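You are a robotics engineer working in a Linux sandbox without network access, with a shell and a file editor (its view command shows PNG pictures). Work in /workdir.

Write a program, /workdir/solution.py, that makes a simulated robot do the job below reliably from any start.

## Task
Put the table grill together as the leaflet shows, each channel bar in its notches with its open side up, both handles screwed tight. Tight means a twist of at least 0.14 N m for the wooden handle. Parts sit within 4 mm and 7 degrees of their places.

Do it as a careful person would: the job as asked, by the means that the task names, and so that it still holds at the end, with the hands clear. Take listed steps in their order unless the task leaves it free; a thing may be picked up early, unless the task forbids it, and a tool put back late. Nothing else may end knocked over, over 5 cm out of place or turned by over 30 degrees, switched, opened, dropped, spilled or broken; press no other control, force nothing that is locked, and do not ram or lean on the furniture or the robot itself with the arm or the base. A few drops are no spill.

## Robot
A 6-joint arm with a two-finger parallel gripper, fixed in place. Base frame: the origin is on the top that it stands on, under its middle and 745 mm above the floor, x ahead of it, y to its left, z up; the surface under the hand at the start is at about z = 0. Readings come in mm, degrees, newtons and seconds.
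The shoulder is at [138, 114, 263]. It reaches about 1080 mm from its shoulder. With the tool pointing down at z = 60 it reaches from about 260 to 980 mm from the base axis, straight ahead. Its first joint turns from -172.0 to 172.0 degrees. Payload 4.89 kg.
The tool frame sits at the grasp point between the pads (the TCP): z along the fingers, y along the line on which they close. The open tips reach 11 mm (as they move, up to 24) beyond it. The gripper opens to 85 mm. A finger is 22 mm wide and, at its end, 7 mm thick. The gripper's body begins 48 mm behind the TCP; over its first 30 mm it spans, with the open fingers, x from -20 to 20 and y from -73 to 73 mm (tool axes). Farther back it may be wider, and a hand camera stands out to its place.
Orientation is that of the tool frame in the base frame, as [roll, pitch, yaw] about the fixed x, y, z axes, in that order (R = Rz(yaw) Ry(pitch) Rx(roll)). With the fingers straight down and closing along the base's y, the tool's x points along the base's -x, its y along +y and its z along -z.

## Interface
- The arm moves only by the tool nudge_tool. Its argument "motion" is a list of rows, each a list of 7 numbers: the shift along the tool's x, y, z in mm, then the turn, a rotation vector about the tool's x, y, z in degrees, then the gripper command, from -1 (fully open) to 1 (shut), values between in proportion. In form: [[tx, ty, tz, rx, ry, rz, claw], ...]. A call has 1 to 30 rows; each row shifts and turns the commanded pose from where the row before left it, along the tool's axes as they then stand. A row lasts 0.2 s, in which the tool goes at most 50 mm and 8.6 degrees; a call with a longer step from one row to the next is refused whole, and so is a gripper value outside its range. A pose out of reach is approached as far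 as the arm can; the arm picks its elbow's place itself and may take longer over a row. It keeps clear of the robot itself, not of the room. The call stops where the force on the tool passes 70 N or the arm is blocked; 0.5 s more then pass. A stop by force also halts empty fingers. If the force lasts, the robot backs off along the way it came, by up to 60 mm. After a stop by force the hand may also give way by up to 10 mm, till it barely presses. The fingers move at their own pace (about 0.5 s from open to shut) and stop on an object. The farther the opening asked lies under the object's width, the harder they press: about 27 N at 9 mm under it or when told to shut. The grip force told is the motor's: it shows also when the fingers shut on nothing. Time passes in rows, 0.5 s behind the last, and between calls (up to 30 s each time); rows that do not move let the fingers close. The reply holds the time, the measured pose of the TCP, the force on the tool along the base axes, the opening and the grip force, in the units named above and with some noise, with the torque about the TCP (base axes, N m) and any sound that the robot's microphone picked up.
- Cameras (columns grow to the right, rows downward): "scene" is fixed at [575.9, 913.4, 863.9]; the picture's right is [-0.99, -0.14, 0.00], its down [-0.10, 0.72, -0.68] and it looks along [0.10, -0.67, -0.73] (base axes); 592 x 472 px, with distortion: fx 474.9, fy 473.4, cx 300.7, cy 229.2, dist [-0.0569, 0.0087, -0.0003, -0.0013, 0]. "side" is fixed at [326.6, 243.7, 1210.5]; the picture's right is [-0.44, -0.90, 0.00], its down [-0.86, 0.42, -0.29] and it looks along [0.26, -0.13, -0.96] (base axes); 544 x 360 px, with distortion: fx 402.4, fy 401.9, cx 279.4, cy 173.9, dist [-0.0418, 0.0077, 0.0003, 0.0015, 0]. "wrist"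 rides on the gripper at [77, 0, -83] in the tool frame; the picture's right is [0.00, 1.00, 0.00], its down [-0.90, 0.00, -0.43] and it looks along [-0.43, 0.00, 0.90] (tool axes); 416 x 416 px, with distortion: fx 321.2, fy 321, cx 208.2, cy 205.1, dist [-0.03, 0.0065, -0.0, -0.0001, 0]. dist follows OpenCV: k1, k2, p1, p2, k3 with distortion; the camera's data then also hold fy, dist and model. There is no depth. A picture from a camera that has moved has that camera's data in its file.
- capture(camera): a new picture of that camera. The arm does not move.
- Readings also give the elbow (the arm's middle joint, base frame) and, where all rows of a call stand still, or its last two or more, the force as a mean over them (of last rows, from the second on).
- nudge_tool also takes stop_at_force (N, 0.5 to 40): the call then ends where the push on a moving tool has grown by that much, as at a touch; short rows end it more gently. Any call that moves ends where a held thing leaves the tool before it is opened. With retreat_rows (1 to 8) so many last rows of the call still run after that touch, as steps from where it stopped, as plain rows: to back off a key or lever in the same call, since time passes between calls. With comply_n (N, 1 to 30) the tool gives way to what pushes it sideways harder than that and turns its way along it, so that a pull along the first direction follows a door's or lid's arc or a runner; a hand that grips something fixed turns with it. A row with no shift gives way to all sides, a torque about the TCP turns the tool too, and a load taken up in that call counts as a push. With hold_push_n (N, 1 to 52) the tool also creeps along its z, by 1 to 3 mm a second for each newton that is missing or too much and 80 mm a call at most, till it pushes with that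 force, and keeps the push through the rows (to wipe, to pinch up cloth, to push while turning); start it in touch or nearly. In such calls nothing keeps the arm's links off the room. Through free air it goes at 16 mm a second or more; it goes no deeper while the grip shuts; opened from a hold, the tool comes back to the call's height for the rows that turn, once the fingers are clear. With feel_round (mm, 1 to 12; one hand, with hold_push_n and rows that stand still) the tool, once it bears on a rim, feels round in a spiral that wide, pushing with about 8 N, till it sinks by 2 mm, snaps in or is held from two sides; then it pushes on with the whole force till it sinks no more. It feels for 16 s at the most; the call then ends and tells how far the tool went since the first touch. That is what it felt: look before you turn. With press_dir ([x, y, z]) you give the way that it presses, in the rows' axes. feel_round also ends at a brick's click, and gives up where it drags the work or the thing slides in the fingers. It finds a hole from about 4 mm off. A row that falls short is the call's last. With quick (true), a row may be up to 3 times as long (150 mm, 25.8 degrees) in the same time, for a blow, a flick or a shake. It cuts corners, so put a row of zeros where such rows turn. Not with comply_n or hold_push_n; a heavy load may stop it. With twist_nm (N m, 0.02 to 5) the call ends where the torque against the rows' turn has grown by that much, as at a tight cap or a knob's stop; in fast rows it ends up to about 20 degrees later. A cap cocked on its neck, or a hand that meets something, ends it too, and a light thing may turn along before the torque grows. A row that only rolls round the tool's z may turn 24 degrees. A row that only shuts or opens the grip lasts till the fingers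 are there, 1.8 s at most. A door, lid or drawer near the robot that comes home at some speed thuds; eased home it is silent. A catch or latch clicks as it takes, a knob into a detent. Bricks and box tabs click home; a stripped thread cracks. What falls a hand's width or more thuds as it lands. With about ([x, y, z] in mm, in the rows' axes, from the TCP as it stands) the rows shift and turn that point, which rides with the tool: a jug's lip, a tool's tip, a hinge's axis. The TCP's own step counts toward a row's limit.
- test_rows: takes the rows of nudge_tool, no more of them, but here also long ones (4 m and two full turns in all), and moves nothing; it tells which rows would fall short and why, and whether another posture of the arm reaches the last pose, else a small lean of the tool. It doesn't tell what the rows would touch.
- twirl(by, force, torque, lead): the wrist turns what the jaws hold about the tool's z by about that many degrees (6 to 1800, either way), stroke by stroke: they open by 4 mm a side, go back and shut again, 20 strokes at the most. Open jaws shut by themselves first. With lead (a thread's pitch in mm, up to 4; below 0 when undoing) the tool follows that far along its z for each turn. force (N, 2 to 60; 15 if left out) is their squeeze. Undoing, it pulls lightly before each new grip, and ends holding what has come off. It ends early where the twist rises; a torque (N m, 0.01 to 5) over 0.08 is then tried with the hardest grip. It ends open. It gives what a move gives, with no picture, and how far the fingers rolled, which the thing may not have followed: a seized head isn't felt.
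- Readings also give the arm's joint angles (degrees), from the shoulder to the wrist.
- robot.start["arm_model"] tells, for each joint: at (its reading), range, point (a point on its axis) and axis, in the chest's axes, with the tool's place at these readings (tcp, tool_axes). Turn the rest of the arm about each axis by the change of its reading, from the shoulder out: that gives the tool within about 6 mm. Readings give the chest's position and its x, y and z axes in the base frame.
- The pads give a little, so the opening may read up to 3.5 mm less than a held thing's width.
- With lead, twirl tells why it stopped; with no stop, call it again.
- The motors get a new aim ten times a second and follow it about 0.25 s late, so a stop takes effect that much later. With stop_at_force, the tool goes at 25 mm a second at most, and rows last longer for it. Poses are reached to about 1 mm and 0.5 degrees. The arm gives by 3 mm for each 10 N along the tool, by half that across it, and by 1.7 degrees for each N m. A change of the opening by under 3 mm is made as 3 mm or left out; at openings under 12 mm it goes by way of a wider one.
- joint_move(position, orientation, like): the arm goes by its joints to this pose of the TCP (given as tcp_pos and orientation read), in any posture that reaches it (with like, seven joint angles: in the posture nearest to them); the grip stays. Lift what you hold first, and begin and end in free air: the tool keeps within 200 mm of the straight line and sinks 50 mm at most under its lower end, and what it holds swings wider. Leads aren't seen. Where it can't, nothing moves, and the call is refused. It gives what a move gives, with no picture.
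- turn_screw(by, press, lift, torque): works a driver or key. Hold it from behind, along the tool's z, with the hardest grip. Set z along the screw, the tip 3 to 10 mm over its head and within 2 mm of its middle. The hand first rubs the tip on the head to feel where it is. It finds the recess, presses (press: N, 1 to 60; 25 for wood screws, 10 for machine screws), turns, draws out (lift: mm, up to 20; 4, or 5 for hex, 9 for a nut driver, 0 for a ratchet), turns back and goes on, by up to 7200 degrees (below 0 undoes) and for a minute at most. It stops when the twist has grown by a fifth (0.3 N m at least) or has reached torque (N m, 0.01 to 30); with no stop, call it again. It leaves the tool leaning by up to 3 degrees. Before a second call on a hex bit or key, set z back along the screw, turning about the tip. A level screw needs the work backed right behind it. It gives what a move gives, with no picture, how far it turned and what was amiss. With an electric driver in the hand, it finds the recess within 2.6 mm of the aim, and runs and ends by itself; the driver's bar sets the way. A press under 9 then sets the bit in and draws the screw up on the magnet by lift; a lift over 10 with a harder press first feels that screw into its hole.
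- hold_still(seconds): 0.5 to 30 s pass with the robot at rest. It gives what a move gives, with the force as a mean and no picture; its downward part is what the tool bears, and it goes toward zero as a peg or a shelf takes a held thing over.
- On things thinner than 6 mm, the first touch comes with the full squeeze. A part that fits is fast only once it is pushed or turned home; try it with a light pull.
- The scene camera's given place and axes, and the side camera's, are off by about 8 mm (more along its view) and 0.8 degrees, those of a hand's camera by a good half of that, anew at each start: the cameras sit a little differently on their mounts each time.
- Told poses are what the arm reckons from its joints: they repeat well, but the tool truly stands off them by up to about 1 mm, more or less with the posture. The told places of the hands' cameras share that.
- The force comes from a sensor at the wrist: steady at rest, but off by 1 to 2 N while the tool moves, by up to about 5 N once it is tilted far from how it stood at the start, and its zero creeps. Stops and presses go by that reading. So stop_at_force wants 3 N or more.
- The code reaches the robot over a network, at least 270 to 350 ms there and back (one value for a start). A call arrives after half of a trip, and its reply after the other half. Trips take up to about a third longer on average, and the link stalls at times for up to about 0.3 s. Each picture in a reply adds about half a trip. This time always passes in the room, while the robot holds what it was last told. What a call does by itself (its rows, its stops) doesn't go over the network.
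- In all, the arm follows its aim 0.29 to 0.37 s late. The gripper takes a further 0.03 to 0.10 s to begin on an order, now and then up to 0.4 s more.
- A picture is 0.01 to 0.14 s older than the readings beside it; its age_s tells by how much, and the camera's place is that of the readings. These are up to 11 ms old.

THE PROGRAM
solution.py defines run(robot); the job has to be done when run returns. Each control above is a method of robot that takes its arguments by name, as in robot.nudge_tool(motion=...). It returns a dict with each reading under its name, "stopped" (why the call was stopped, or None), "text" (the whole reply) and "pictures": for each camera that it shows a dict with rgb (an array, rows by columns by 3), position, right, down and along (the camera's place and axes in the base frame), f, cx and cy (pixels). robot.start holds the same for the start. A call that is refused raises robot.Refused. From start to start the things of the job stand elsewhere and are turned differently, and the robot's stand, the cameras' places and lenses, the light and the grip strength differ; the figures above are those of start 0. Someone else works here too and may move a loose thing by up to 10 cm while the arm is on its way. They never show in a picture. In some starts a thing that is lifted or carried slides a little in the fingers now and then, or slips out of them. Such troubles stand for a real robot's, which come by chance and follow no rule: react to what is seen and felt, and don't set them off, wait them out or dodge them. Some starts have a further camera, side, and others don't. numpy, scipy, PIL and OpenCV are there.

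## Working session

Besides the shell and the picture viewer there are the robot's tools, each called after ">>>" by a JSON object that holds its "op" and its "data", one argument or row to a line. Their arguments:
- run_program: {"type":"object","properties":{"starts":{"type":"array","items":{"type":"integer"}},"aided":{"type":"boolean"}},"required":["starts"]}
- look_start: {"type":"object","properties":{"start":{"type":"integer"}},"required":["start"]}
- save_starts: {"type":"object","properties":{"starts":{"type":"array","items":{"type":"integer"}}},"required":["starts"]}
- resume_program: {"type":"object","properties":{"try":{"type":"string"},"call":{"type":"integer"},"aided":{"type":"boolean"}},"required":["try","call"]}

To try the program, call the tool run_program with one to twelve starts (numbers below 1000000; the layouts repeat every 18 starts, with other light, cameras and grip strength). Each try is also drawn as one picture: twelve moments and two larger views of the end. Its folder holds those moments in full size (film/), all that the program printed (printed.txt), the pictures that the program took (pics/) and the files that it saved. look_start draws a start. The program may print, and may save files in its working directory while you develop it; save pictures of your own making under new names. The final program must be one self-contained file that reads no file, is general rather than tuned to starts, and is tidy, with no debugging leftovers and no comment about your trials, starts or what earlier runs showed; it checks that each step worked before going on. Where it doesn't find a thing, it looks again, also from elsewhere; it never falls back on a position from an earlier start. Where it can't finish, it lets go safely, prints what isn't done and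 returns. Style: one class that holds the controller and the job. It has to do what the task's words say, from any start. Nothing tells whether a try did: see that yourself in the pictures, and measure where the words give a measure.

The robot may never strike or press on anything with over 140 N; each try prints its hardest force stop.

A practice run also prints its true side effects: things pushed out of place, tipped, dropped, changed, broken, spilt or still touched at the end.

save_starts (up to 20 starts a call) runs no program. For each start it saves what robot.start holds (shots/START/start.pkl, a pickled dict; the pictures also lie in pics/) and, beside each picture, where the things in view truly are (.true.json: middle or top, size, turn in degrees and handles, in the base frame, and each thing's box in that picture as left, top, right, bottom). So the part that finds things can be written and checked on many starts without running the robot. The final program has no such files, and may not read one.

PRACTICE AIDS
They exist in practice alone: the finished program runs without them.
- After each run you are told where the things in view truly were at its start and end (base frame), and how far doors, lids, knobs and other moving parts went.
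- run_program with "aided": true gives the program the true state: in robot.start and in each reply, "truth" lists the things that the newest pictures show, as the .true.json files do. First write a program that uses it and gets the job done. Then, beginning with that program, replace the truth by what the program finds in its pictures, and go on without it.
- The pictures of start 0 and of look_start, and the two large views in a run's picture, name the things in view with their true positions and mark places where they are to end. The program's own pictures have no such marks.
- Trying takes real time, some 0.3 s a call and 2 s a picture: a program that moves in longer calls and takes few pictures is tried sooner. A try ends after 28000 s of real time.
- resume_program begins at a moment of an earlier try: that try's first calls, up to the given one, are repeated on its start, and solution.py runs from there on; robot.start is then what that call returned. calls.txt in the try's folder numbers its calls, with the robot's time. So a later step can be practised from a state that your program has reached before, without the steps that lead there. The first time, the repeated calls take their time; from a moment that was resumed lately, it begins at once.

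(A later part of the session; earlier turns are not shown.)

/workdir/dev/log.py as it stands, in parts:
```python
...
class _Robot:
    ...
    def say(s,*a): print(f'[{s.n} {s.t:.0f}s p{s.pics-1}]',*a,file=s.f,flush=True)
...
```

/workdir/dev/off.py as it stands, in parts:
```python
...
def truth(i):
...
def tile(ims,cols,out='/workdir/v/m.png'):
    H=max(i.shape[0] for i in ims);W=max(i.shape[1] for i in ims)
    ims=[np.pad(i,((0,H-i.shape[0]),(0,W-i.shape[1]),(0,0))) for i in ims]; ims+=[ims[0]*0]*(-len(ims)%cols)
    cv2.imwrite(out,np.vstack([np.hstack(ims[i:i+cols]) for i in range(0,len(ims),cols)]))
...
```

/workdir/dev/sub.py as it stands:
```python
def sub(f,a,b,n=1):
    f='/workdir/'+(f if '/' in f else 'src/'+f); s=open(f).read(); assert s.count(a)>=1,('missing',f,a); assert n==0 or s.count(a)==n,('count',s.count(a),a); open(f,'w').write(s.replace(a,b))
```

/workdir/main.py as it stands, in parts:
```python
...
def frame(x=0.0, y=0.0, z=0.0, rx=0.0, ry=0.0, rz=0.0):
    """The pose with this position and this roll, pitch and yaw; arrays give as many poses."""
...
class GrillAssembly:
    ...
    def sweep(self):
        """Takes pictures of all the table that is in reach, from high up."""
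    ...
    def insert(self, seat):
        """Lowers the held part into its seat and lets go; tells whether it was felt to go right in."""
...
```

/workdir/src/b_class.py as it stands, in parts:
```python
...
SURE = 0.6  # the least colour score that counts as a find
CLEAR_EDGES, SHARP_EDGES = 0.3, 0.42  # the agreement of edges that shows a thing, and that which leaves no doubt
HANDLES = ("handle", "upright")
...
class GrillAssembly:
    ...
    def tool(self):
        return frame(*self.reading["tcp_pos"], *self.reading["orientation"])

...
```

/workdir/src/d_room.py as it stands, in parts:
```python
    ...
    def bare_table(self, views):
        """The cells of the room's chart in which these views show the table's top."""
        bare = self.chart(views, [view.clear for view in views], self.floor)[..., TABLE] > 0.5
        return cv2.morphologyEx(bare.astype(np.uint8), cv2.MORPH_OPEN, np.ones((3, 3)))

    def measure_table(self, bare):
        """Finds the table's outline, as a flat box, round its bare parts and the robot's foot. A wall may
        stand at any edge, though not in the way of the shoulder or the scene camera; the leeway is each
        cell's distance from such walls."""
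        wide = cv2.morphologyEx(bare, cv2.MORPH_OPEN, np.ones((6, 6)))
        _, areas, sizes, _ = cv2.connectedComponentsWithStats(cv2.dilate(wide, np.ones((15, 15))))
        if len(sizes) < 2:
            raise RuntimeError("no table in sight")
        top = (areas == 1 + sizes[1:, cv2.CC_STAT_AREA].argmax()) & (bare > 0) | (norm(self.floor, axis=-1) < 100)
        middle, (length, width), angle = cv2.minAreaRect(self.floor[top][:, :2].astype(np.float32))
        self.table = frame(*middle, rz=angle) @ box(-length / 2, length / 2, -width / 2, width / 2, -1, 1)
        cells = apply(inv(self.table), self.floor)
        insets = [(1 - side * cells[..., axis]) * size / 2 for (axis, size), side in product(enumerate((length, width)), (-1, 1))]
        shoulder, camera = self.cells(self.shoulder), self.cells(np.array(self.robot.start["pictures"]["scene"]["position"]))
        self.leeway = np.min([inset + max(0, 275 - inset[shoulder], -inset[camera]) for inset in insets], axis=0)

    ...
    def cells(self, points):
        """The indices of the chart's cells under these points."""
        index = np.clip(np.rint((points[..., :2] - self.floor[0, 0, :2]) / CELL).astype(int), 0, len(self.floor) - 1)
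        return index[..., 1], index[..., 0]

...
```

```bash
cd /workdir && cat src/f_job.py
```

```text
    # ------------------------------------------------------------------------------------ finding

    def sweep(self):
        """Takes pictures of all the table that is in reach, from high up."""
        counts = np.ceil(2 * norm(self.table[:3, :2], axis=0) / 350).astype(int)
        x, y = combinations(*[(2 * np.arange(count) + 1) / count - 1 for count in counts])
        stations = list(apply(self.table, np.c_[x, y, 0 * x]))
        views = []
        while stations:
            station = stations.pop(int(np.argmin(norm(stations - self.tool()[:3, 3], axis=1))))
            outward = (station - self.shoulder) * [1, 1, 0]
            if norm(outward) > 150:
                try:
                    views.append(self.look_at(station + outward * (np.clip(norm(outward), 300, 980) / norm(outward) - 1), 500))
                except RuntimeError as problem:
                    print(f"part of the table was not seen: {problem}")
        if not views:
            raise RuntimeError("the table cannot be seen")
        return views

    def survey(self, views):
        """Finds the firebox and every part that is not yet on it, and charts what else is in the way."""
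        bare = self.bare_table(views)
        self.measure_table(bare)
        self.things = [thing for thing in self.things if self.firebox is thing or self.firebox is thing.base]
        middle, reach = self.table[:3, 3], abs(self.table[:2, :2]).sum(1).max()
        for kind, count in (("firebox", 1), ("rack", 1), ("pan", 1), ("gutter", 1), ("bar", 8), ("handle", 2), ("upright", 2)):
            count -= sum(thing.kind == kind or (kind in HANDLES and thing.kind in HANDLES) for thing in self.things)
            found = self.locate(kind, views, middle, reach, 3 if kind in HANDLES else 4, self.things) if count > 0 else []
            for score, pose in [one for one in found if abs(apply(inv(self.table), one[1][None, :3, 3])).max() < 1][:count]:
                if score > SURE:
                    self.adopt(self.add(kind, pose), views)
        if self.firebox is None:
            raise RuntimeError("the firebox was not found")
        self.chart_heights(bare)

    def adopt(self, thing, views):
        """Takes in a newly found thing, and what stands in it."""
        if thing.kind == "firebox":
            self.firebox = thing
        if thing.kind not in HANDLES:
            self.measure(thing, views, [5, 5, 0, 0, 0, 2])
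        if thing.kind == "rack":
            for kind, slot in RACK_SLOTS:
                pose, agreement = self.fit(kind, thing.pose @ slot, views, [5, 1, 0, 1, 0, 0.5], self.things)
                if agreement > CLEAR_EDGES:
                    self.add(kind, pose, thing)

    def view_firebox(self, count):
        """Takes pictures of the firebox from so many sides."""
        views = []
        for x in (0, 50, -50, 0)[:count]:
            views.append(self.look_at(apply(self.firebox.pose, np.array([[x, 0, 60]]))[0], 310, views))
        return views

    def calibrate(self):
        """Measures the firebox and the hand camera's mount together."""
        for _ in range(2):
            views, mount = self.view_firebox(4), self.mounts["wrist"]
            if [self.measure(self.firebox, views, [5, 5, 0, 0, 0, 1.5], [4, 4, 5, 0.5, 0.5, 0.5], least)
                    for least in (CLEAR_EDGES, SHARP_EDGES)][-1]:
                return
            self.mounts["wrist"] = mount
            self.find(self.firebox)
        raise RuntimeError("the firebox could not be measured")

    def measure(self, thing, views, spread, mount_spread=(0,) * 6, least=CLEAR_EDGES):
        """Corrects a thing's pose from views in which it is expected, and tells whether it is there."""
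        pose, agreement = self.fit(thing.kind, thing.pose, views, spread, self.others(thing), mount_spread)
        if agreement > least:
            self.relocate(thing, pose)
        return agreement > least

    def sight(self, thing, view):
        """Finds a thing again in a view, even if it has been moved; tells whether it did."""
        if thing.base is not None:
            return self.measure(thing.base, [view], [2, 2, 0, 0, 0, 1]) and self.measure(thing, [view], [4, 1, 0.5, 0.5, 0.5, 0.5])
        known = [other for other in self.others(thing) if other.base is not thing]
        found = self.locate(thing.kind, [view], thing.pose[:3, 3], 125, 1.5 if thing.kind in HANDLES else 2.5, known, 0.001)
        if not found or found[0][0] < SURE:
            return False
        self.relocate(thing, min(variants(thing.kind, found[0][1]), key=lambda pose: abs(steps(thing.pose, pose)[5])))
        return thing.kind in HANDLES or self.measure(thing, [view], [3, 3, 0, 0, 0, 2])

    def find(self, thing):
        """Goes to look at a thing, if need be from several sides; what stands on edge is seen aslant."""
        views, side = [], (thing.base.pose @ frame(rx=30) if thing.base else thing.pose)[:3, 2]
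        for reach in (170 + 1.2 * EXTENTS[thing.kind][0], 400, 400):
            views.append(self.look_at(thing.pose[:3, 3] + [0, 0, EXTENTS[thing.kind][2] / 2], reach, views, side))
            if self.sight(thing, views[-1]):
                return
        raise RuntimeError(f"the {thing.kind} is not where it was")

    def is_there(self, thing, view):
        """Tells from a close view, which may show only a part of it, whether a thing is still in its place."""
        if thing.base is None and thing is not self.firebox:
            inside = EXTENTS[thing.kind] * combinations(np.linspace(-0.9, 0.9, 19), (-0.5, 0, 0.5), (0.4,)).T
            bare = self.chart([view], [view.clear], apply(thing.pose, inside)[None])[..., TABLE]
            if (bare > 0.5).sum() > 0.3 * np.isfinite(bare).sum():
                return False
        return thing.kind in HANDLES or self.fit(
            thing.kind, thing.pose, [view], [1.5, 1.5, 0.5, 0, 0, 0.4], self.others(thing))[1] > CLEAR_EDGES

    # ----------------------------------------------------------------------------------- handling

    def lift(self, height):
        """Raises the hand, and stops if what it holds is caught."""
        if self.feel_towards(raised(self.tool(), height), 4, 10):
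            raise RuntimeError("something holds it down")

    def pick(self, thing, way):
        """Grips a thing and lifts it; tells whether it was still there."""
        goal = thing.pose @ way.approach
        self.set_gap(way.opening)
        self.travel(raised(goal, 50))
        if not self.is_there(thing, self.look()):
            self.setbacks += 1
            return False
        self.mishaps.append(goal)
        if self.feel_towards(goal, 4, 6) and distance(self.tool(), goal) > 3:
            raise RuntimeError("the fingers met something")
        grasp = way.hold @ inv(way.approach) @ inv(thing.pose) @ self.tool()
        grasp[:3, :3] = way.hold[:3, :3]
        self.set_gap(0)
        if abs(self.gap() - way.width) > min(3, way.width / 2):
            raise RuntimeError("the fingers did not shut on it")
        self.mishaps.pop()
        self.held = SimpleNamespace(thing=thing, grasp=grasp, width=way.width, release=way.release)
        if thing.base is not self.firebox:
            thing.home = thing.pose, thing.base
        self.lift(45)
        thing.base = None
        return True

    def let_go(self, base):
        """Leaves the held thing on a base, and raises the fingers off it."""
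        held, self.held = self.held, None
        held.thing.pose, held.thing.base = self.tool() @ inv(held.grasp), base
        self.set_gap(held.release)
        self.lift(45)

    def bring_over(self, target):
        """Carries the held thing to above a pose, and gives the tool's pose down there."""
        goal = target @ self.held.grasp
        self.travel(raised(goal, 45 + EXTENTS[self.held.thing.kind][0] * np.sin(np.radians(SWING))))
        return goal

    def lower(self, goal, slack, search):
        """Lowers the held thing towards a pose of the tool. If it stays more than the slack above it, the
        hand pushes it level and may then search for the way in. Gives the height that remains."""
        def height():
            return self.tool()[2, 3] - goal[2, 3]

        if not (self.feel_towards(raised(goal, 14), 4, 5) or self.feel_towards(raised(goal, -9), 1.5, 4)):
            raise RuntimeError("there is nothing under it")
        if height() > slack:
            self.feel_towards(raised(goal, -9), 1.5, 9)
        before = 45
        while search and slack < height() < before - 1.5:
            before = height()
            self.follow([self.tool()] * 5, hold_push_n=8, feel_round=5, press_dir=(-self.tool()[2, :3]).tolist())
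        return height()

    def put_down(self, target, base=None):
        """Sets the held thing down on the table or in the rack."""
        thing = self.held.thing
        self.lower(self.bring_over(target), 5, base is not None)
        self.let_go(base)
        thing.pose = target

    def hover(self, seat):
        """Brings the held thing over its seat, checks both, and gives the tool's pose at the seat."""
        held = self.held
        goal, view = self.bring_over(self.firebox.pose @ seat), self.look()
        held.thing.pose = self.tool() @ inv(held.grasp)
        if not self.is_there(self.firebox, view):
            raise RuntimeError("the firebox is not where it was")
        if held.thing.kind not in HANDLES:
            self.fit(held.thing.kind, held.thing.pose, [view], [3, 0.3, 1.5, 0, 1.5, 0], self.others(held.thing))
        return goal

    def insert(self, seat):
        """Lowers the held part into its seat and lets go; tells whether it was felt to go right in."""
        # A bar finds its notches by its own weight; searching would shake the others out of place.
        bar = self.held.thing.kind == "bar"
        for aside, enough in ((0, 6 if bar else 4), (2, 6), (-2, 7), (0, 9)):
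            height = self.lower(self.hover(seat @ frame(y=aside)), 2 if bar else 4, not bar)
            if height < enough:
                self.let_go(self.firebox)
                return height < 2
            self.lift(45 - height)
        raise RuntimeError("it does not go in")

    def screw_on(self, seat):
        """Sets the held handle on its stud and screws it tight."""
        thing, goal = self.held.thing, self.hover(seat)
        if self.lower(goal, 7.5, True) > 7.5:
            raise RuntimeError("the handle did not find its stud")
        self.held = None
        thing.pose, thing.base = self.firebox.pose @ seat, self.firebox
        turned, tight = 0, False
        for _ in range(5):
            self.reading = self.robot.twirl(by=720, force=15, torque=0.25, lead=1.25)
            turned += self.reading["fingers rolled"]
            tight = "twist" in str(self.reading["stopped"]) and turned > 540
            if tight:
                break
            if self.reading["stopped"]:  # it has jammed too soon, so the thread is started anew
                self.reading, turned = self.robot.twirl(by=-turned - 90, force=30, lead=-1.25), 0
        self.set_gap(44)
        self.lift(45)
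        return tight

    def check_firebox(self):
        """Measures the firebox anew, and gives the views of it."""
        views = self.view_firebox(2)
        if not self.measure(self.firebox, views, [2, 2, 0, 0, 0, 0.7], least=SHARP_EDGES):
            raise RuntimeError("the firebox is not where it was")
        return views

    def is_seated(self, thing, seat, felt, views):
        """Tells whether a part sits in its seat. One that was felt to go home can be off only lengthwise."""
        if thing.kind in HANDLES:
            return felt
        if felt:
            thing.pose = self.firebox.pose @ seat
        if not self.measure(thing, views, [3, 0.5, 0.5, 0.3, 0.2, 0.2] if felt else [4, 2, 3, 1, 1.5, 1]):
            thing.base = None
            raise RuntimeError(f"the {thing.kind} is not on the firebox")
        error = steps(self.firebox.pose @ seat, thing.pose)
        if not felt and (norm(error[1:3]) > 3.5 or norm(error[3:]) > 3):
            return False
        thing.pose = self.firebox.pose @ seat @ frame(error[0])
        return abs(error[0]) < 2.8

    def advance(self, kind, seat):
        """Moves one part of this kind on towards its seat, and tells whether it now sits there."""
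        loose = [thing for thing in self.things if thing.seat is None and thing.kind in (HANDLES if kind in HANDLES else [kind])]
        if not loose:
            raise RuntimeError("none is in sight")
        thing = loose[np.argmin([norm(one.pose[:3, 3] - self.shoulder) / 150 - 9 * (one.base is self.firebox) - 6 * (one.kind == "upright")
                                 for one in loose] + self.doubt(len(loose)))]
        if thing.base is not self.firebox:
            self.find(thing)
        direct = thing.kind == kind and self.plan(thing, variants(kind, self.firebox.pose @ seat), limit=DIRECT[kind])
        if direct:
            way, target = direct
            seat = inv(self.firebox.pose) @ target
            if self.pick(thing, way):
                felt = self.screw_on(seat) if kind == "upright" else self.insert(seat)
                thing.seat = seat if self.is_seated(thing, seat, felt, self.check_firebox()) else None
            return thing.seat is not None
        self.move_closer(thing)
        return False

    def move_closer(self, thing):
        """Puts a thing down where it is easy to grip; a handle is stood up if that can be done at once."""
        standing = False
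        if thing.kind == "handle":
            spots, costs = self.free_spots(thing, "upright")
            standing = self.plan(thing, spots @ STAND_UP, costs)
        plan = standing or self.plan(thing, *self.free_spots(thing, thing.kind))
        if not plan:
            raise RuntimeError(f"there is no way to grip the {thing.kind}")
        if self.pick(thing, plan[0]):
            self.put_down(plan[1])
            if standing:
                thing.kind, thing.pose = "upright", plan[1] @ inv(STAND_UP)

    def gather(self):
        """Fetches a bar that the arm reaches only lying low, while the grill is not yet in its way;
        tells whether that work is over."""
        far = [thing for thing in self.things if thing.kind == "bar" and norm((thing.pose[:3, 3] - self.shoulder)[:2]) > 1000]
        if not far or self.setbacks > 2:
            return True
        self.find(far[0])
        self.move_closer(far[0])
        return False

    def free_hand(self):
        """Puts back what the hand holds, or else sets it down where it is, and raises the hand."""
        if self.held and self.held.thing.base is None:
            with suppress(*self.failures):
                self.lift(30)
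                self.put_down(*self.held.thing.home)
        if self.held:
            self.feel_towards(raised(self.tool(), -self.tool()[2, 3]), 3, 12)
            self.let_go(self.held.thing.base)
        elif self.tool()[2, 3] < 200:
            self.set_gap(min(85, self.gap() + 8))
            self.lift(45)

    def take_stock(self):
        """Gets to know the table, the kit and the hand camera, at the start and after a setback."""
        if self.firebox is None:
            view = self.look("scene")
            self.learn_tint([view])
            self.measure_table(self.bare_table([view]))
            self.things, self.heights = [], np.full(self.leeway.shape, TALLEST)
        views = self.sweep()
        self.learn_tint(views)
        if self.firebox is None:
            self.survey(views)
        self.calibrate()
        self.survey(views)

    def persist(self, name, action):
        """Repeats an action until it tells that it is done; tells whether it came to that."""
        self.setbacks = 0
        for _ in range(ATTEMPTS):
            try:
                if self.lost:
                    self.free_hand()
                    self.take_stock()
                    self.lost = False
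                if action():
                    return True
            except self.failures as problem:
                print(f"{name}: {problem}")
                self.setbacks, self.lost = self.setbacks + 1, True
        return False

    def review(self):
        """Looks the grill over, and notes the bars that have crept along their notches."""
        views = self.check_firebox()
        for thing in self.things:
            if thing.kind == "bar" and thing.seat is not None and not self.is_seated(thing, thing.seat, True, views):
                thing.seat = None
        return True

    def steps_left(self):
        taken = [thing.seat for thing in self.things if thing.seat is not None]
        return [step for step in STEPS if not any(distance(step[2], seat) < 1 for seat in taken)]

    def run(self):
        self.persist("getting ready", self.gather)
        for _ in range(3):
            if not all(self.persist(name, partial(self.advance, kind, seat)) for name, kind, seat in self.steps_left()):
                break
            if self.persist("the last look", self.review) and not self.steps_left():
                print("the grill is put together")
                return
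        with suppress(*self.failures):
            self.free_hand()
        print("not done:", ", ".join(step[0] for step in self.steps_left()) or "the last look")


def run(robot):
    GrillAssembly(robot).run()
```

```bash
cd /workdir && cat dev/log.py dev/kin.py dev/ins.py dev/lg.sh dev/rerun.py dev/off.py; cat build.sh; ls dev runs
```

```text
# ======================= development logger (not part of the final program) =======================
import pickle as _pk, time as _time, traceback as _tb
np.set_printoptions(suppress=True, linewidth=220, precision=1)
_KIND={'table grill firebox':'firebox','ember pan':'pan','grease gutter':'gutter','notched rail':'rail','wind shield':'shield','channel bar':'bar','wooden handle':'handle'}
class _Robot:
    def __init__(s,r): s.r=r; s.start=r.start; s.Refused=r.Refused; s.n=0; s.pics=0; s.truth=r.start.get('truth'); s.t=r.start.get('t',0); s.f=open('log.txt','w'); s.views=[]
    def say(s,*a): print(f'[{s.n} {s.t:.0f}s p{s.pics-1}]',*a,file=s.f,flush=True)
    def __getattr__(s,name):
        def call(**kw):
            r=getattr(s.r,name)(**kw); s.n+=1; s.t=r.get('t',s.t)
            if name=='capture': s.pics+=1; s.truth=r.get('truth')
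            extra={k:v for k,v in r.items() if k not in('stopped','text','t','tcp_pos','orientation','contact_force','moment','finger_gap','finger_force','joint angles','elbow','mean force','chest position','chest axes','pictures','taken','truth') and not k.startswith(('joints allow','hardest press','stops so far','stopped in row'))}
            hp=[v for k,v in r.items() if k.startswith('hardest press')]
            if hp and hp!=s.__dict__.get('hp'): s.hp=hp; s.say('!!!! ARM PRESS',hp,r.get('joint angles'),r['tcp_pos'],r['orientation'])
            if name=='test_rows':
                if 'fall short' in r['text']: s.say('  test_rows',r['text'][:160])
            elif name!='capture' and (r['stopped'] or extra or 'out of reach' in r['text'] or (len(kw)>1 and 'stop_at_force' not in kw) or 'heard' in r['text'] or 'sound' in r['text']):
                s.say('  ',name,[f'{k}={v}' for k,v in kw.items() if k in('stop_at_force','feel_round','comply_n')],(r['stopped'] or '').replace('the force on the tool changed by as much as was asked','PUSH').replace('stopped in ','').split('; the commanded')[0][:150],r['tcp_pos'],'F',r['contact_force'],r['moment'],'gap',r['finger_gap'],extra or '','SHORT' if 'out of reach' in r['text'] else '',[l for l in r['text'].split('\n') if 'heard' in l or 'sound' in l] or '')
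            return r
        return call
class Logged(GrillAssembly):
    def err(s,kind,pose):
        tr=s.robot.truth
        if not tr: return ''
        tr=tr['things'] if isinstance(tr,dict) else tr
        c=[t for t in tr if _KIND.get(t['name'])==('handle' if kind=='upright' else kind)]
        if not c: return 'no truth'
        mid=apply(pose,np.array([[0,0,EXTENTS[kind][2]/2]]))[0]
        t=min(c,key=lambda t:norm(mid-t['centre'])); yaw=t['yaw']+(90 if kind=='bar' else 180 if kind=='handle' else 0); m=360 if kind in('handle','firebox') else 180
        return f"ERR {pose[:3,:3].T@(mid-t['centre'])} {(heading(pose)-yaw+m/2)%m-m/2:.1f} tilt {t['tilt']}"
    def look(s,camera='wrist'):
        v=super().look(camera); v.index=s.robot.pics-1
        s.robot.views.append(dict(index=v.index,camera=camera,reading={k:s.reading[k] for k in('tcp_pos','orientation','finger_gap')},truth=s.robot.truth,mounts=dict(s.mounts),tints=dict(s.tints),
            things=[dict(kind=t.kind,pose=t.pose,seat=t.seat,base=t.base and t.base.kind,held=bool(s.held and s.held.thing is t)) for t in s.things],grasp=s.held and s.held.grasp))
        return v
    def fit(s,kind,pose,views,spread,*a,**k):
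        p,q=super().fit(kind,pose,views,spread,*a,**k); s.robot.say('   fit',kind,len(views),f'q={q:.2f} moved',steps(pose,p),s.err(kind,p) if len(views)<5 else ''); return p,q
    def locate(s,kind,views,*a,**k):
        f=super().locate(kind,views,*a,**k); s.robot.say('   locate',kind,[round(x[0],2) for x in f[:11]],s.err(kind,f[0][1]) if f and len(views)==1 else ''); return f
    def plan(s,thing,targets,*a,**k):
        t0=_time.process_time(); p=super().plan(thing,targets,*a,**k)
        if p:
            w=p[0]; z=w.hold[:3,2]
            s.robot.say('  plan',thing.kind,len(targets),f'cost {w.cost:.1f} x {w.hold[0,3]:.0f} z {w.hold[2,3]:.0f} tilt {np.degrees(np.arcsin(w.hold[2,0])):.0f} mis',steps(w.hold,w.approach)[3:],'open',w.opening,'q',joints_for(thing.pose@w.approach,s.shoulder).round(),joints_for(p[1]@w.hold,s.shoulder).round(),f'{_time.process_time()-t0:.1f}s')
        else: s.robot.say('  plan',thing.kind,len(targets),'NONE',f'{_time.process_time()-t0:.1f}s')
        return p
    def set_gap(s,gap):
        super().set_gap(gap)
        if gap==0: s.robot.say('   shut',s.gap(),s.reading['finger_force'],s.reading['contact_force'])
    def lower(s,goal,*a):
        h=super().lower(goal,*a); s.robot.say('   lowered',s.held.thing.kind,steps(goal@inv(s.held.grasp),s.tool()@inv(s.held.grasp))); return h
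    def hover(s,seat):
        g=super().hover(seat); s.robot.say('   held',s.held.thing.kind,s.err(s.held.thing.kind,s.held.thing.pose),'fb',s.err('firebox',s.firebox.pose)); return g
    def dump(s):
        _pk.dump(dict(views=s.robot.views,heights=s.heights,leeway=s.leeway,table=s.table,mounts=s.mounts,tints=s.tints,things=[dict(kind=t.kind,pose=t.pose,seat=t.seat,base=t.base and t.base.kind) for t in s.things]),open('state.pkl','wb'))
def _wrap(name):
    base=getattr(Logged,name)
    def f(s,*a,**k):
        if name not in('is_there','is_seated','insert','screw_on'): s.robot.say(name.upper(),*[x.kind+str(x.pose[:3,3]) if hasattr(x,'kind') else x for x in a if isinstance(x,str) or hasattr(x,'kind')])
        try: r=base(s,*a,**k)
        except Exception as e: s.robot.say('!!',name,repr(e)); raise
        if isinstance(r,(bool,np.bool_)) and not r: s.robot.say(' ->',name,r)
        return r
    setattr(Logged,name,f)
for _n in 'survey calibrate find pick put_down insert screw_on is_seated is_there advance take_stock free_hand review'.split():
    if hasattr(Logged,_n): _wrap(_n)
def job(g): g.run()
def run(robot):
    g=Logged(_Robot(robot))
    try: job(g)
    except Exception: g.robot.say(_tb.format_exc()); print(_tb.format_exc()[-700:])
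    g.robot.say('END cpu',round(_time.process_time())); g.dump()
"""kinematic stand-in robot with perfect perception, to exercise the planner and the job's logic"""
import sys,os; sys.path.insert(0,'/workdir'); sys.path.insert(0,'/workdir/dev')
from off import Fake,truth,glob,pickle,time
import solution as S
from solution import *
class Kin:
    class Refused(Exception): pass
    def __init__(s,i):
        s.start=Fake(i).start; s.T=frame(*s.start['tcp_pos'],*s.start['orientation']); s.g=85.; s.t=0; s.width=0
    def reply(s,stopped=None):
        return dict(stopped=stopped,text='',t=s.t,tcp_pos=s.T[:3,3].round(1).tolist(),orientation=Rotation.from_matrix(s.T[:3,:3]).as_euler('xyz',degrees=True).tolist(),finger_gap=s.g,finger_force=0,contact_force=[0,0,0],moment=[0,0,0])
    def nudge_tool(s,motion,**k):
        assert 1<=len(motion)<=30,len(motion)
        for r in motion:
            assert norm(r[:3])<=50 and norm(r[3:6])<=8.6,r
            s.T=stepped(s.T,np.array(r[:6])); s.g=max((1-r[6])*42.5,s.width if r[6]==1 else 0); s.t+=0.2
        s.t+=0.85
        return s.reply()
    def test_rows(s,motion):
        T=s.T; s.t+=.35
        for r in motion: T=stepped(T,np.array(r[:6]))
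        q=joints_for(T,np.array([60,0,263.]))
        return dict(text='would fall short' if q[0]<(-106 if q[1]<5 else -108.5) else 'ok',stopped=None)
    def capture(s,camera): s.t+=.6; return dict(pictures={camera:s.start['pictures'][camera]},text='',stopped=None)
    def twirl(s,**k): s.t+=75; return dict(s.reply('twist'),**{'fingers rolled':1000})
class Blind(S.Logged):
    def fit(s,kind,pose,*a,**k): return pose,0.6
    def sight(s,*a): return True
    def is_there(s,*a): return True
    def look(s,camera='wrist'):
        s.robot.capture(camera=camera); return SimpleNamespace(told=s.tool()@s.camera,camera=camera)
    def pick(s,thing,way): s.robot.r.width=way.width; return super().pick(thing,way)
    def feel_towards(s,goal,pace,force):
        if pace<2: goal=raised(goal,9)
        return GrillAssembly.feel_towards(s,goal,pace,force) or pace<2
    def survey(s,v): pass
    def take_stock(s):
        if s.firebox: return
        v=GrillAssembly.look(s,'scene'); s.learn_tint([v]); s.measure_table(s.bare_table([v])); s.heights=np.full(s.leeway.shape,TALLEST)
        s.robot.say('views',len(s.sweep()))
        TT=truth(s.i)
        for t in TT: s.add(t.kind,t.pose)
        s.firebox=[t for t in s.things if t.kind=='firebox'][0]; rack=[t for t in s.things if t.kind=='rack'][0]
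        for t in s.things:
            if t.kind in('rail','shield'): t.base=rack
            elif s.shake and t.kind not in('firebox','rack') and s.shake.random()<0.25:
                for k in range(30):
                    P=frame(*s.shake.uniform(-70,70,2))@t.pose@frame(rz=s.shake.uniform(-20,20))
                    if distance_to(s.solid(s.others(t)),apply(P,EDGES[t.kind][0][::5])).min()>25 and norm(P[:2,3]-[60,0])<max(1000,norm(t.pose[:2,3]-[60,0])): t.pose=P; break
        f=sorted(glob.glob(f'/workdir/dev/rooms/{s.i}.pkl'))
        if f: s.table,s.heights=pickle.load(open(f[0],'rb')); s.heights[s.heights>1000]=0
        else: s.heights=np.where(norm(s.floor,axis=-1)<200,135,0)
        s.calibrate()
def one(i):
    import io,contextlib,traceback
    os.makedirs(f'/workdir/v/kin/{i}',exist_ok=True); os.chdir(f'/workdir/v/kin/{i}')
    t0=time.time(); g=Blind(S._Robot(Kin(i%18))); g.i=i%18; g.shake=np.random.default_rng(i) if i>=18 else None; out=io.StringIO()
    with contextlib.redirect_stdout(out):
        try: g.run()
        except Exception: print(traceback.format_exc()[-300:])
    L=out.getvalue().strip().split('\n'); msg='' if L==['the grill is put together'] else ' | '.join(dict.fromkeys(x[:60] for x in L))
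    return f"{i} sim {g.robot.t:.0f} calls {g.robot.n} cpu {time.time()-t0:.0f} downs {open('log.txt').read().count('PUT_DOWN')} {msg}"
if __name__=='__main__':
    from multiprocessing import Pool
    ids=[j for a in sys.argv[1:] for j in (range(int(a.split('-')[0]),int(a.split('-')[1])+1) if '-' in a else [int(a)])]
    with Pool(2) as p:
        for r in p.imap(one,ids): print(r,flush=True)
import sys,re,glob
for d in sorted(glob.glob(f'/workdir/runs/{sys.argv[1]}*')):
    print('==',d.split('/')[-1]); line=''; L=open(d+'/log.txt').read().split('\n')
    num=lambda s:[float(x) for x in re.findall(r'-?\d+\.?\d*',s)]
    for i,l in enumerate(L):
        b=l.split('] ',1)[-1].strip(); tag=l.split(']')[0]+']'
        if b.startswith('ADVANCE') or b.startswith('TAKE_STOCK'):
            if line: print(line)
            line=tag.split()[-1][:-1]+' '+b.replace('ADVANCE ','')[:7]
        elif b.startswith('held'):
            m=re.findall(r'ERR \[([^\]]*)\] (\S+) tilt (\d+)',b)
            if m: line+=f" | held {num(m[0][0])} {m[0][1]} t{m[0][2]}"+(f" fb {num(m[1][0])[:2]}" if len(m)>1 else '')
            f=re.search(r'fit (\w+) 1 q=(\S+) moved \[([^\]]*)\]',L[i-1])
            if f and f[1]!='firebox': v=num(f[3]); line+=f" fit {v[0]},{v[2]},{v[4]}"
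        elif 'feel_round' in b: line+=' FR:'+('sank' if 'sank' in b else 'drag' if 'drag' in b else 'slid' if 'slid' in b else 'none')
        elif b.startswith('lowered'): line+=f" low {num(b)[:3]}"
        elif b.startswith('!!') and b.split()[1] in('advance','take_stock','free_hand') or 'ARM PRESS' in b or b.startswith('->') and 'advance' not in b: line+=' '+b[:70].replace('RuntimeError','')
    print(line)
#!/bin/bash
# usage: lg.sh run_dir [from] [to]
sed -E "s/\{'hardest press[^}]*\}//; s/\{'stopped in row[^}]*\}//; s/the push on the tool grew by the force asked for/PUSH/; s/  +/ /g" runs/$1/log.txt | sed -n "${2:-1},${3:-9999}p" | cut -c1-${W:-190}
from off import *
def load(run):
    run=glob.glob(f'/workdir/runs/{run}')[0]; st=pickle.load(open(run+'/state.pkl','rb')); i=int(run.split('start')[-1])
    g=GrillAssembly(Fake(i%18)); g.mounts=dict(st['mounts']); g.tints=dict(st['tints']); g.table=st['table']; g.heights=st['heights']; g.leeway=st.get('leeway',np.where(st['heights']>1000,-100,500)); g.st=st; g.dir=run; g.i=i
    g.pics=sorted(glob.glob(run+'/pics/*.png')); setthings(g,st['things']); return g
def setthings(g,ths):
    g.things=[SimpleNamespace(kind=t['kind'],pose=t['pose'],seat=t['seat'],base=t['base'],held=t.get('held')) for t in ths]
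    for t in g.things: t.base=next((o for o in g.things if o.kind==t.base),None)
    g.firebox=next((t for t in g.things if t.kind=='firebox'),None)
def pic(g,k,state=False):
    e=[v for v in g.st['views'] if v['index']==k][0]; f=g.pics[k+len(g.pics)-len(g.st['views'])]
    d=json.load(open(f[:-4]+'.json')); d['rgb']=cv2.imread(f)[...,::-1].copy(); g.robot.pic=d; g.reading=dict(g.reading,**e['reading'])
    if state: setthings(g,e['things'])
    v=g.look(e['camera']); v.e=e; return v
def ortho(g,views,step=3):
    R=abs(g.table[:2,:2]).sum(1).max()+40; P=g.grid(g.table[:3,3],R,step); tot=w=0
    for v in views:
        px=g.project(v,P); r=g.eye(v)[:3,3]-P; k=(g.sample(v.clear,px,cv2.INTER_NEAREST)*(r[...,2]/norm(r,axis=-1))**10)[...,None]
        tot=tot+k*g.sample(v.lens['rgb'],px); w=w+k
    return (255*(tot/(w+1e-12)/255)**0.7)[...,::-1].astype(np.uint8).copy(),P
def roompic(g,views,step=3):
    im,P=ortho(g,views,step); H=g.heights[g.cells(P)]
    col=cv2.applyColorMap(np.clip(H*255/280,0,255).astype(np.uint8),cv2.COLORMAP_JET); m=(H>0)&(H<1000); im[m]=im[m]*0.55+col[m]*0.45; im[H>1000]=im[H>1000]*0.5+np.array([60,0,60])
    for t in g.things:
        c=apply(t.pose,np.array([[-1,-1,0],[1,-1,0],[1,1,0],[-1,1,0]])*EXTENTS[t.kind]); cv2.polylines(im,[np.rint((c[:,:2]-P[0,0,:2])/step).astype(np.int32)],True,(0,255,0))
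    return im[::-1]
def sweep_views(g):
    n=next(v['index'] for v in g.st['views'] if v['things']); return [pic(g,k) for k in range(1,n)]
import sys,json,pickle,glob,time; sys.path.insert(0,'/workdir')
from main import *
CAM=np.eye(4); CAM[:3,:3]=Rotation.from_matrix(np.array([[0,1,0],[-0.902,0,-0.432],[-0.432,0,0.902]]).T).as_matrix(); CAM[:3,3]=77,0,-83
KIND={'table grill firebox':'firebox','ember pan':'pan','grease gutter':'gutter','notched rail':'rail','wind shield':'shield','channel bar':'bar','wooden handle':'handle'}
class Fake:
    Refused=KeyError
    def __init__(s,i=1): s.start=pickle.load(open(f'/workdir/shots/{i}/start.pkl','rb')); s.pic=None
    def capture(s,camera): return {'pictures':{camera:s.pic or s.start['pictures'][camera]}}
def view(g,png,gap=85):
    d=json.load(open(png[:-4]+'.json')); d['rgb']=cv2.imread(png)[...,::-1].copy(); g.robot.pic=d
    cam=png[:-4].split('_')[-1]
    if cam=='wrist':
        T=frame(*d['position']); T[:3,:3]=Rotation.from_matrix(np.array([d['right'],d['down'],d['along']]).T).as_matrix(); T=T@inv(CAM)
        g.reading=dict(g.reading,tcp_pos=T[:3,3],orientation=Rotation.from_matrix(T[:3,:3]).as_euler('xyz',degrees=True),finger_gap=gap)
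    return g.look(cam)
def thing_of(t):
    k=KIND[t['name']]; yaw=t['yaw']+(90 if k=='bar' else 180 if k=='handle' else 0)
    return SimpleNamespace(kind=k,pose=frame(*t['centre'][:2],t['foot_top_z'][0],rz=yaw))
def truth(i):
    th={}
    for f in glob.glob(f'/workdir/shots/{i%18}/pics/*.true.json'):
        for t in json.load(open(f))['things']: th[(t['name'],tuple(t['centre']))]=t
    out=[thing_of(t) for t in th.values()]
    sh=[t for t in out if t.kind=='shield'][0]; r=min([t for t in out if t.kind=='rail'],key=lambda t:norm(t.pose[:2,3]-sh.pose[:2,3]))
    T=raised(r.pose,-9)
    if steps(T,sh.pose)[1]<0: T=T@frame(rz=180)
    return out+[SimpleNamespace(kind='rack',pose=T)]
def err(kind,T,P):
    c=[steps(T,P)]+([steps(T,P@frame(rz=180))] if kind in SYMMETRIC else [])
    return min(c,key=lambda s:abs(s[5]))
def overlay(g,v,things,s=2,gamma=0.55,col=(0,255,0)):
    rgb=v.lens['rgb'][...,::-1].copy(); rgb[v.clear==0]=rgb[v.clear==0]*0.6+np.array([40,0,0])
    im=cv2.resize(rgb,None,fx=s,fy=s,interpolation=cv2.INTER_CUBIC); im=(255*(im/255.)**gamma).astype(np.uint8)
    for t in things:
        W=apply(t.pose,EDGES[t.kind][0]); W=W[~hidden_by(g.solid(things),g.eye(v)[:3,3],W)]
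        for u,w in (g.project(v,W)+0.5)*s-0.5:
            if 0<=u<im.shape[1]-2 and 0<=w<im.shape[0]-2: im[int(w):int(w)+2,int(u):int(u)+2]=col
    return im
def tile(ims,cols,out='/workdir/v/m.png'):
    H=max(i.shape[0] for i in ims);W=max(i.shape[1] for i in ims)
    ims=[np.pad(i,((0,H-i.shape[0]),(0,W-i.shape[1]),(0,0))) for i in ims]; ims+=[ims[0]*0]*(-len(ims)%cols)
    cv2.imwrite(out,np.vstack([np.hstack(ims[i:i+cols]) for i in range(0,len(ims),cols)]))
np.set_printoptions(suppress=True,linewidth=200,precision=2)
#!/bin/bash
# usage: build.sh [dev tail file]
cd /workdir; cat src/a_head.py src/a_kin.py src/b_kit.py src/b_class.py src/c_vision.py src/d_room.py src/e_motion.py src/f_job.py > main.py
cat main.py "$@" > solution.py; python3 -c "import solution"
dev:
c1.py
c2.py
e1.py
e2.py
e3.py
e4.py
e5.py
e6.py
e7.py
fix1.npy
geo.py
ins.py
j_nohandles.py
j_prep.py
j_reach.py
kin.py
lg.sh
log.py
m1.py
m2.py
m3.py
m4.py
m5.py
m6.py
mount1.npy
off.py
ov.py
r1.py
rect.py
rerun.py
rooms
src_015
src_017
sub.py
t1.py
t10.py
t11.py
t12.py
t13.py
t2.py
t3.py
t4.py
t5.py
t6.py
t7.py
t8.py
t9.py
x.py

runs:
002_start7
003_start1
004_start1
005_start1
006_start1
007_start1
008_start1
009_start1
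010_start1
013_start0
013_start1
013_start5
013_start9
014_start0
014_start1
014_start5
015_start0
015_start1
015_start2
015_start3
015_start4
015_start5
016_start1
017_start0
017_start1
017_start2
017_start3
017_start5
017_start9
018_start10
018_start11
018_start12
018_start13
018_start4
018_start5
018_start6
018_start7
018_start8
```

```bash
cd /workdir && python3 - <<'E'
import sys; sys.path.insert(0,'dev')
from off import *
ims=[]
for i in range(18):
    im=cv2.imread(glob.glob(f'shots/{i}/pics/*scene.png')[0]); im=cv2.resize(im,(400,300)); cv2.putText(im,str(i),(5,25),0,0.9,(0,255,0),2); ims.append(im)
tile(ims,5)
E
```

```text
(no output)
```

View /workdir/v/m.png

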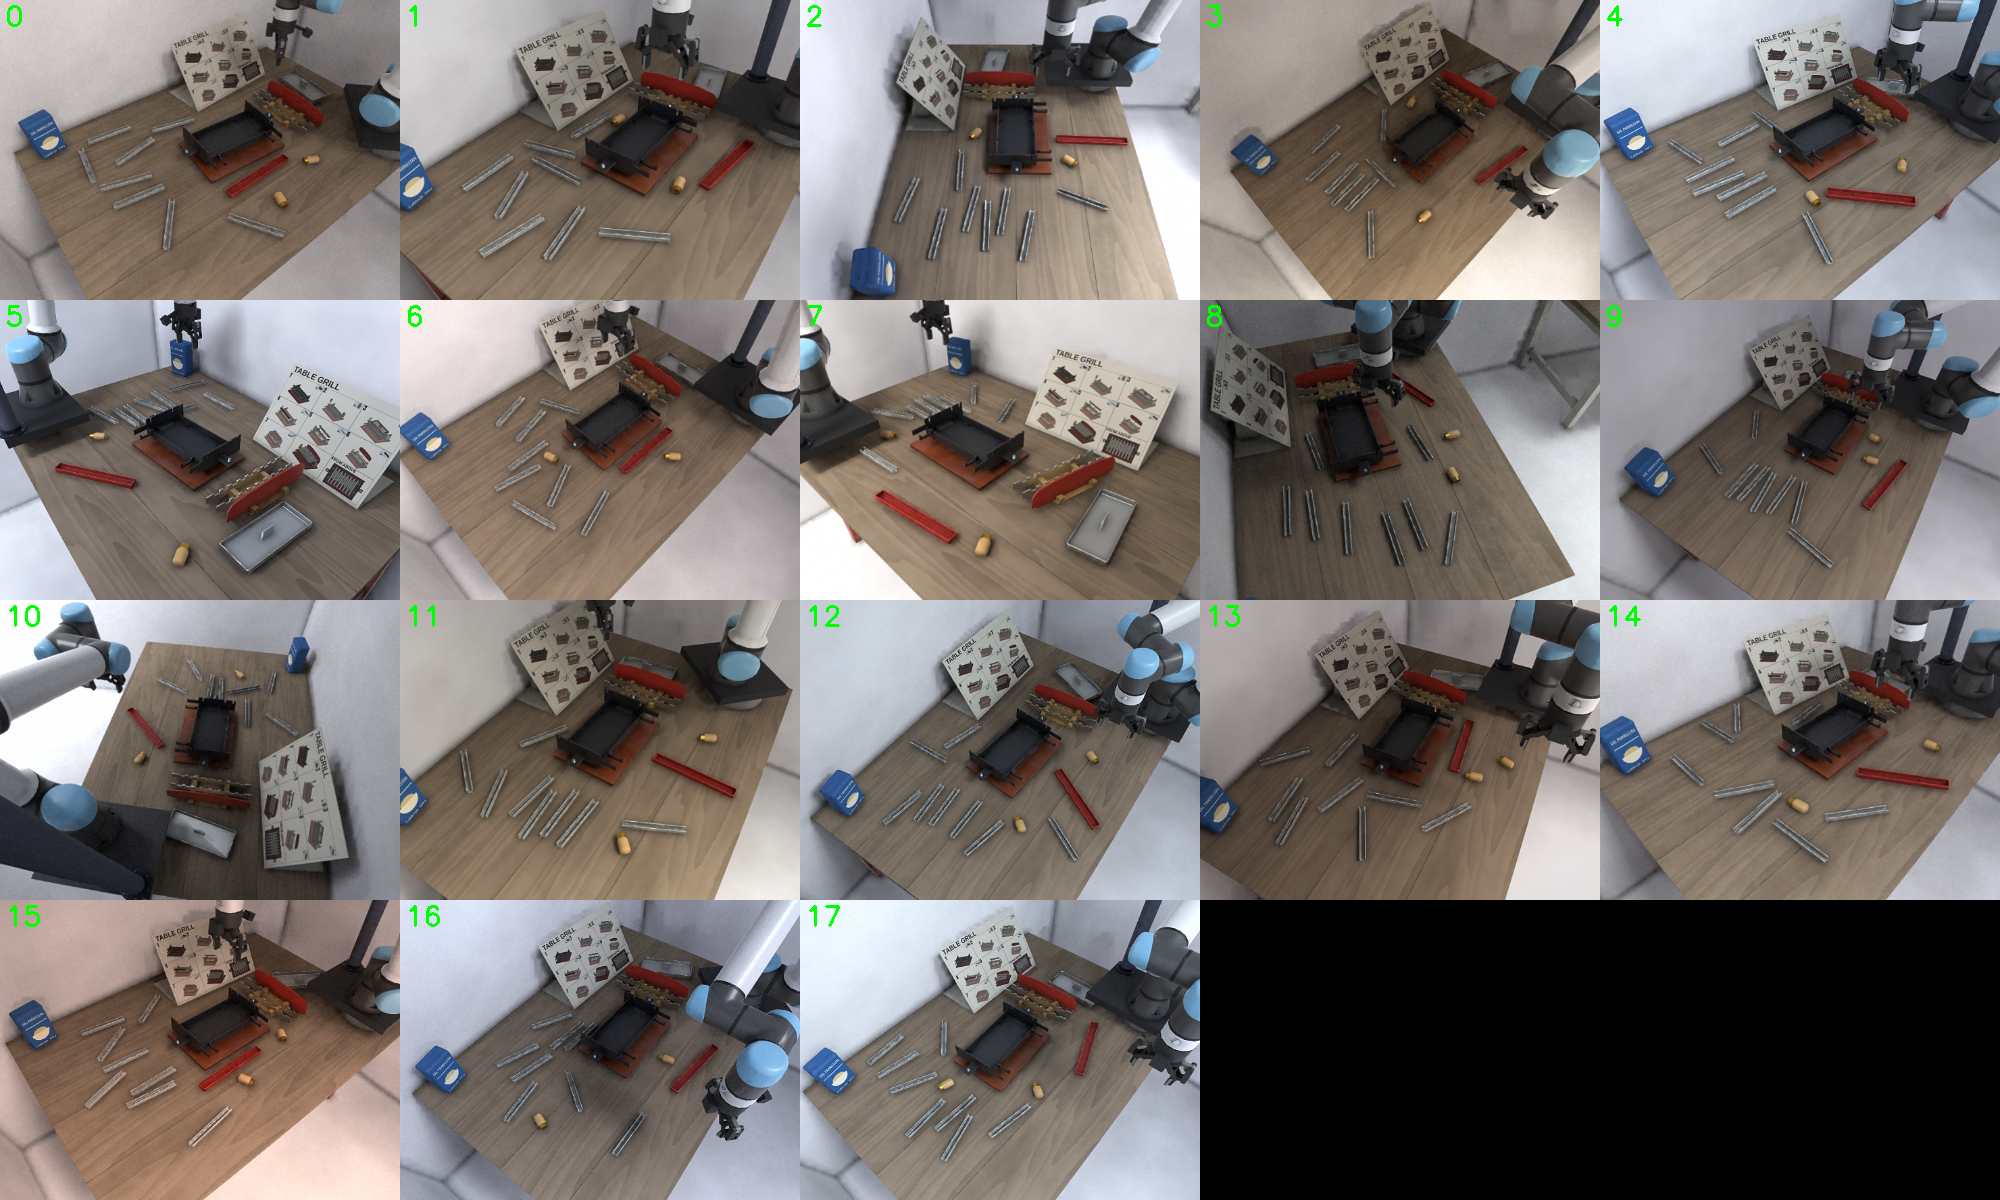

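```bash
cd /workdir && cat > /tmp/e4.py <<'E'
import sys; sys.path.insert(0,'/workdir/dev')
from sub import sub
sub('d_room.py','''        """Finds the table's outline, as a flat box, round its bare parts and the robot's foot. A wall may
        stand at any edge, though not in the way of the shoulder or the scene camera; the leeway is each
        cell's distance from such walls."""''','''        """Finds the table's outline, as a flat box, round its bare parts and the robot's foot. A wall may
        stand at any edge, though neither close to the shoulder nor where the cook stands, in front of the
        firebox; the leeway is each cell's distance from such walls."""''')
sub('d_room.py','''        shoulder, camera = self.cells(self.shoulder), self.cells(np.array(self.robot.start["pictures"]["scene"]["position"]))
        self.leeway = np.min([inset + max(0, 275 - inset[shoulder], -inset[camera]) for inset in insets], axis=0)''',
'''        shoulder = self.cells(self.shoulder)
        cook = self.cells((self.firebox.pose @ frame(y=-800) if self.firebox else self.tool())[:3, 3])
        self.leeway = np.min([inset + max(0, 275 - inset[shoulder], 80 - inset[cook]) for inset in insets], axis=0)''')
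sub('b_class.py','0.3, 0.42','0.3, 0.38')
sub('dev/kin.py',"""        s.robot.say('views',len(s.sweep()))
        TT=truth(s.i)""","""        s.robot.say('views',len(s.sweep())); bare=s.bare_table([v])
        TT=truth(s.i)""")
sub('dev/kin.py',"""        f=sorted(glob.glob(f'/workdir/dev/rooms/{s.i}.pkl'))""","""        s.measure_table(bare)
        f=sorted(glob.glob(f'/workdir/dev/rooms/{s.i}.pkl'))""")
E
python3 /tmp/e4.py && ./build.sh dev/log.py && ls dev/rooms && time OMP_NUM_THREADS=1 python3 dev/kin.py 0-17
```

```text
0.pkl
1.pkl
2.pkl
3.pkl
4.pkl
5.pkl
0 sim 1154 calls 540 cpu 139 downs 4 
1 sim 548 calls 234 cpu 28 downs 4 ember pan: no free way for the arm | ember pan: there is no way to grip the pan | not done: ember pan, grease gutter, front rail, rear rail, w
2 sim 1083 calls 509 cpu 10 downs 2 
3 sim 1070 calls 503 cpu 6 downs 2 
4 sim 1099 calls 527 cpu 6 downs 3 
5 sim 1062 calls 498 cpu 7 downs 2 
6 sim 1055 calls 499 cpu 6 downs 2 
7 sim 1084 calls 513 cpu 38 downs 3 
8 sim 1082 calls 508 cpu 13 downs 2 
9 sim 1101 calls 508 cpu 7 downs 2 
10 sim 1166 calls 550 cpu 133 downs 4 
11 sim 1105 calls 521 cpu 8 downs 3 
12 sim 1104 calls 515 cpu 6 downs 3 
13 sim 1062 calls 503 cpu 6 downs 2 
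14 sim 1115 calls 522 cpu 6 downs 3 
15 sim 1126 calls 534 cpu 9 downs 3 
16 sim 1089 calls 510 cpu 14 downs 2 
17 sim 1113 calls 525 cpu 57 downs 3 
real	4m14.555s
user	8m8.559s
sys	0m5.719s
```

```bash
cd /workdir && grep -v "fit \|locate" v/kin/1/log.txt | cut -c1-200 | sed -n '20,60p'; for i in 0 10 17 7; do echo == $i; grep "plan" v/kin/$i/log.txt | awk '{if ($NF+0>3) print}' | cut -c1-200; done
```

```text
[98 233s p22] ADVANCE upright
[98 233s p22] FIND handle[ 324. -474.    0.]
[101 237s p23]   plan handle 240 NONE 18.7s
[105 237s p23]   plan handle 240 cost 2.0 x 0 z 24 tilt 0 mis [0. 0. 0.] open 68 q [-75.  35. 117. 152.  90.  23.] [ -14.   50.   84.  134.   90. -104.] 0.6s
[105 237s p23] PICK handle[ 324. -474.    0.]
[111 250s p24]    shut 54.0 0 [0, 0, 0]
[112 254s p24] PUT_DOWN
[118 272s p24]    lowered handle [ 0. -0. -0.  0.  0. -0.]
[120 276s p24]  -> advance False
[120 276s p24] ADVANCE upright
[120 276s p24] FIND handle[780.  -40.1   0. ]
[126 280s p25]   plan handle 240 cost 0.0 x -15 z 29 tilt 38 mis [ 0. -0. -0.] open 48 q [-11.  76.  27.  65.  97.  -9.] [ -29.   58.   71.   97.   46. -132.] 0.6s
[126 280s p25] PICK handle[780.  -40.1   0. ]
[133 295s p26]    shut 28.0 0 [0, 0, 0]
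[134 298s p26] PUT_DOWN
[139 313s p26]    lowered handle [-0.  0. -0. -0.  0.  0.]
[141 317s p26]  -> advance False
[141 317s p26] ADVANCE upright
[141 317s p26] FIND upright[780.  -40.1   0. ]
[149 326s p27]   plan upright 12 cost 0.0 x 0 z 44 tilt 0 mis [ 0.  0. -0.] open 50 q [-14.  48.  84. 132.  90.  46.] [ -46.   32.  102.  134.   90. -106.] 0.0s
[149 326s p27] PICK upright[780.  -40.1   0. ]
[156 343s p28]    shut 28.0 0 [0, 0, 0]
[159 352s p29]    held upright  fb 
[161 358s p29]    lowered upright [-0. -0.  0.  0.  0.  0.]
[162 433s p29]    twirl [] twist [578.0, -343.0, 109.6] F [0, 0, 0] [0, 0, 0] gap 28.0 {'fingers rolled': 1000}  
[171 446s p31] ADVANCE pan
[171 446s p31] FIND pan[ -88. -335.    0.]
[176 450s p32]   plan pan 2 cost 6.2 x -17 z 50 tilt 45 mis [-21.2  -0.   21.2] open 39 q [-105.   35.  142.  178.  135.  -90.] [-45.  38.  98. 101. 120. -36.] 0.2s
[176 450s p32] PICK pan[ -88. -335.    0.]
[181 460s p33]    shut 6.0 0 [0, 0, 0]
[182 463s p33] !! insert RuntimeError('no free way for the arm')
[182 463s p33] !! advance RuntimeError('no free way for the arm')
[182 463s p33] FREE_HAND
[183 465s p33] PUT_DOWN
[183 465s p33] !! put_down RuntimeError('no free way for the arm')
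[187 480s p33] ADVANCE pan
[187 480s p33] FIND pan[ -88.  -335.   -49.9]
[192 485s p34]   plan pan 2 NONE 0.2s
[192 485s p34]   plan pan 54 NONE 0.2s
[192 485s p34] !! advance RuntimeError('there is no way to grip the pan')
[192 485s p34] FREE_HAND
== 0
[70 119s p18]   plan handle 240 NONE 129.8s
== 10
[73 125s p18]   plan handle 240 NONE 124.5s
== 17
[51 70s p16]   plan bar 240 cost 8.8 x -3 z 34 tilt 45 mis [-24.7  -0.   24.7] open 51 q [-51.  81.  38. 163.  76. 166.] [-6. 70. 40. 65. 95. -5.] 6.1s
[124 291s p25]   plan handle 240 cost 6.2 x -8 z 30 tilt -20 mis [10.3 -0.  28.2] open 65 q [-35.  55.  81. 156.  93.   8.] [-52.  74.  42.  57. 138. -24.] 44.2s
== 7
[51 72s p16]   plan handle 240 NONE 29.8s
```

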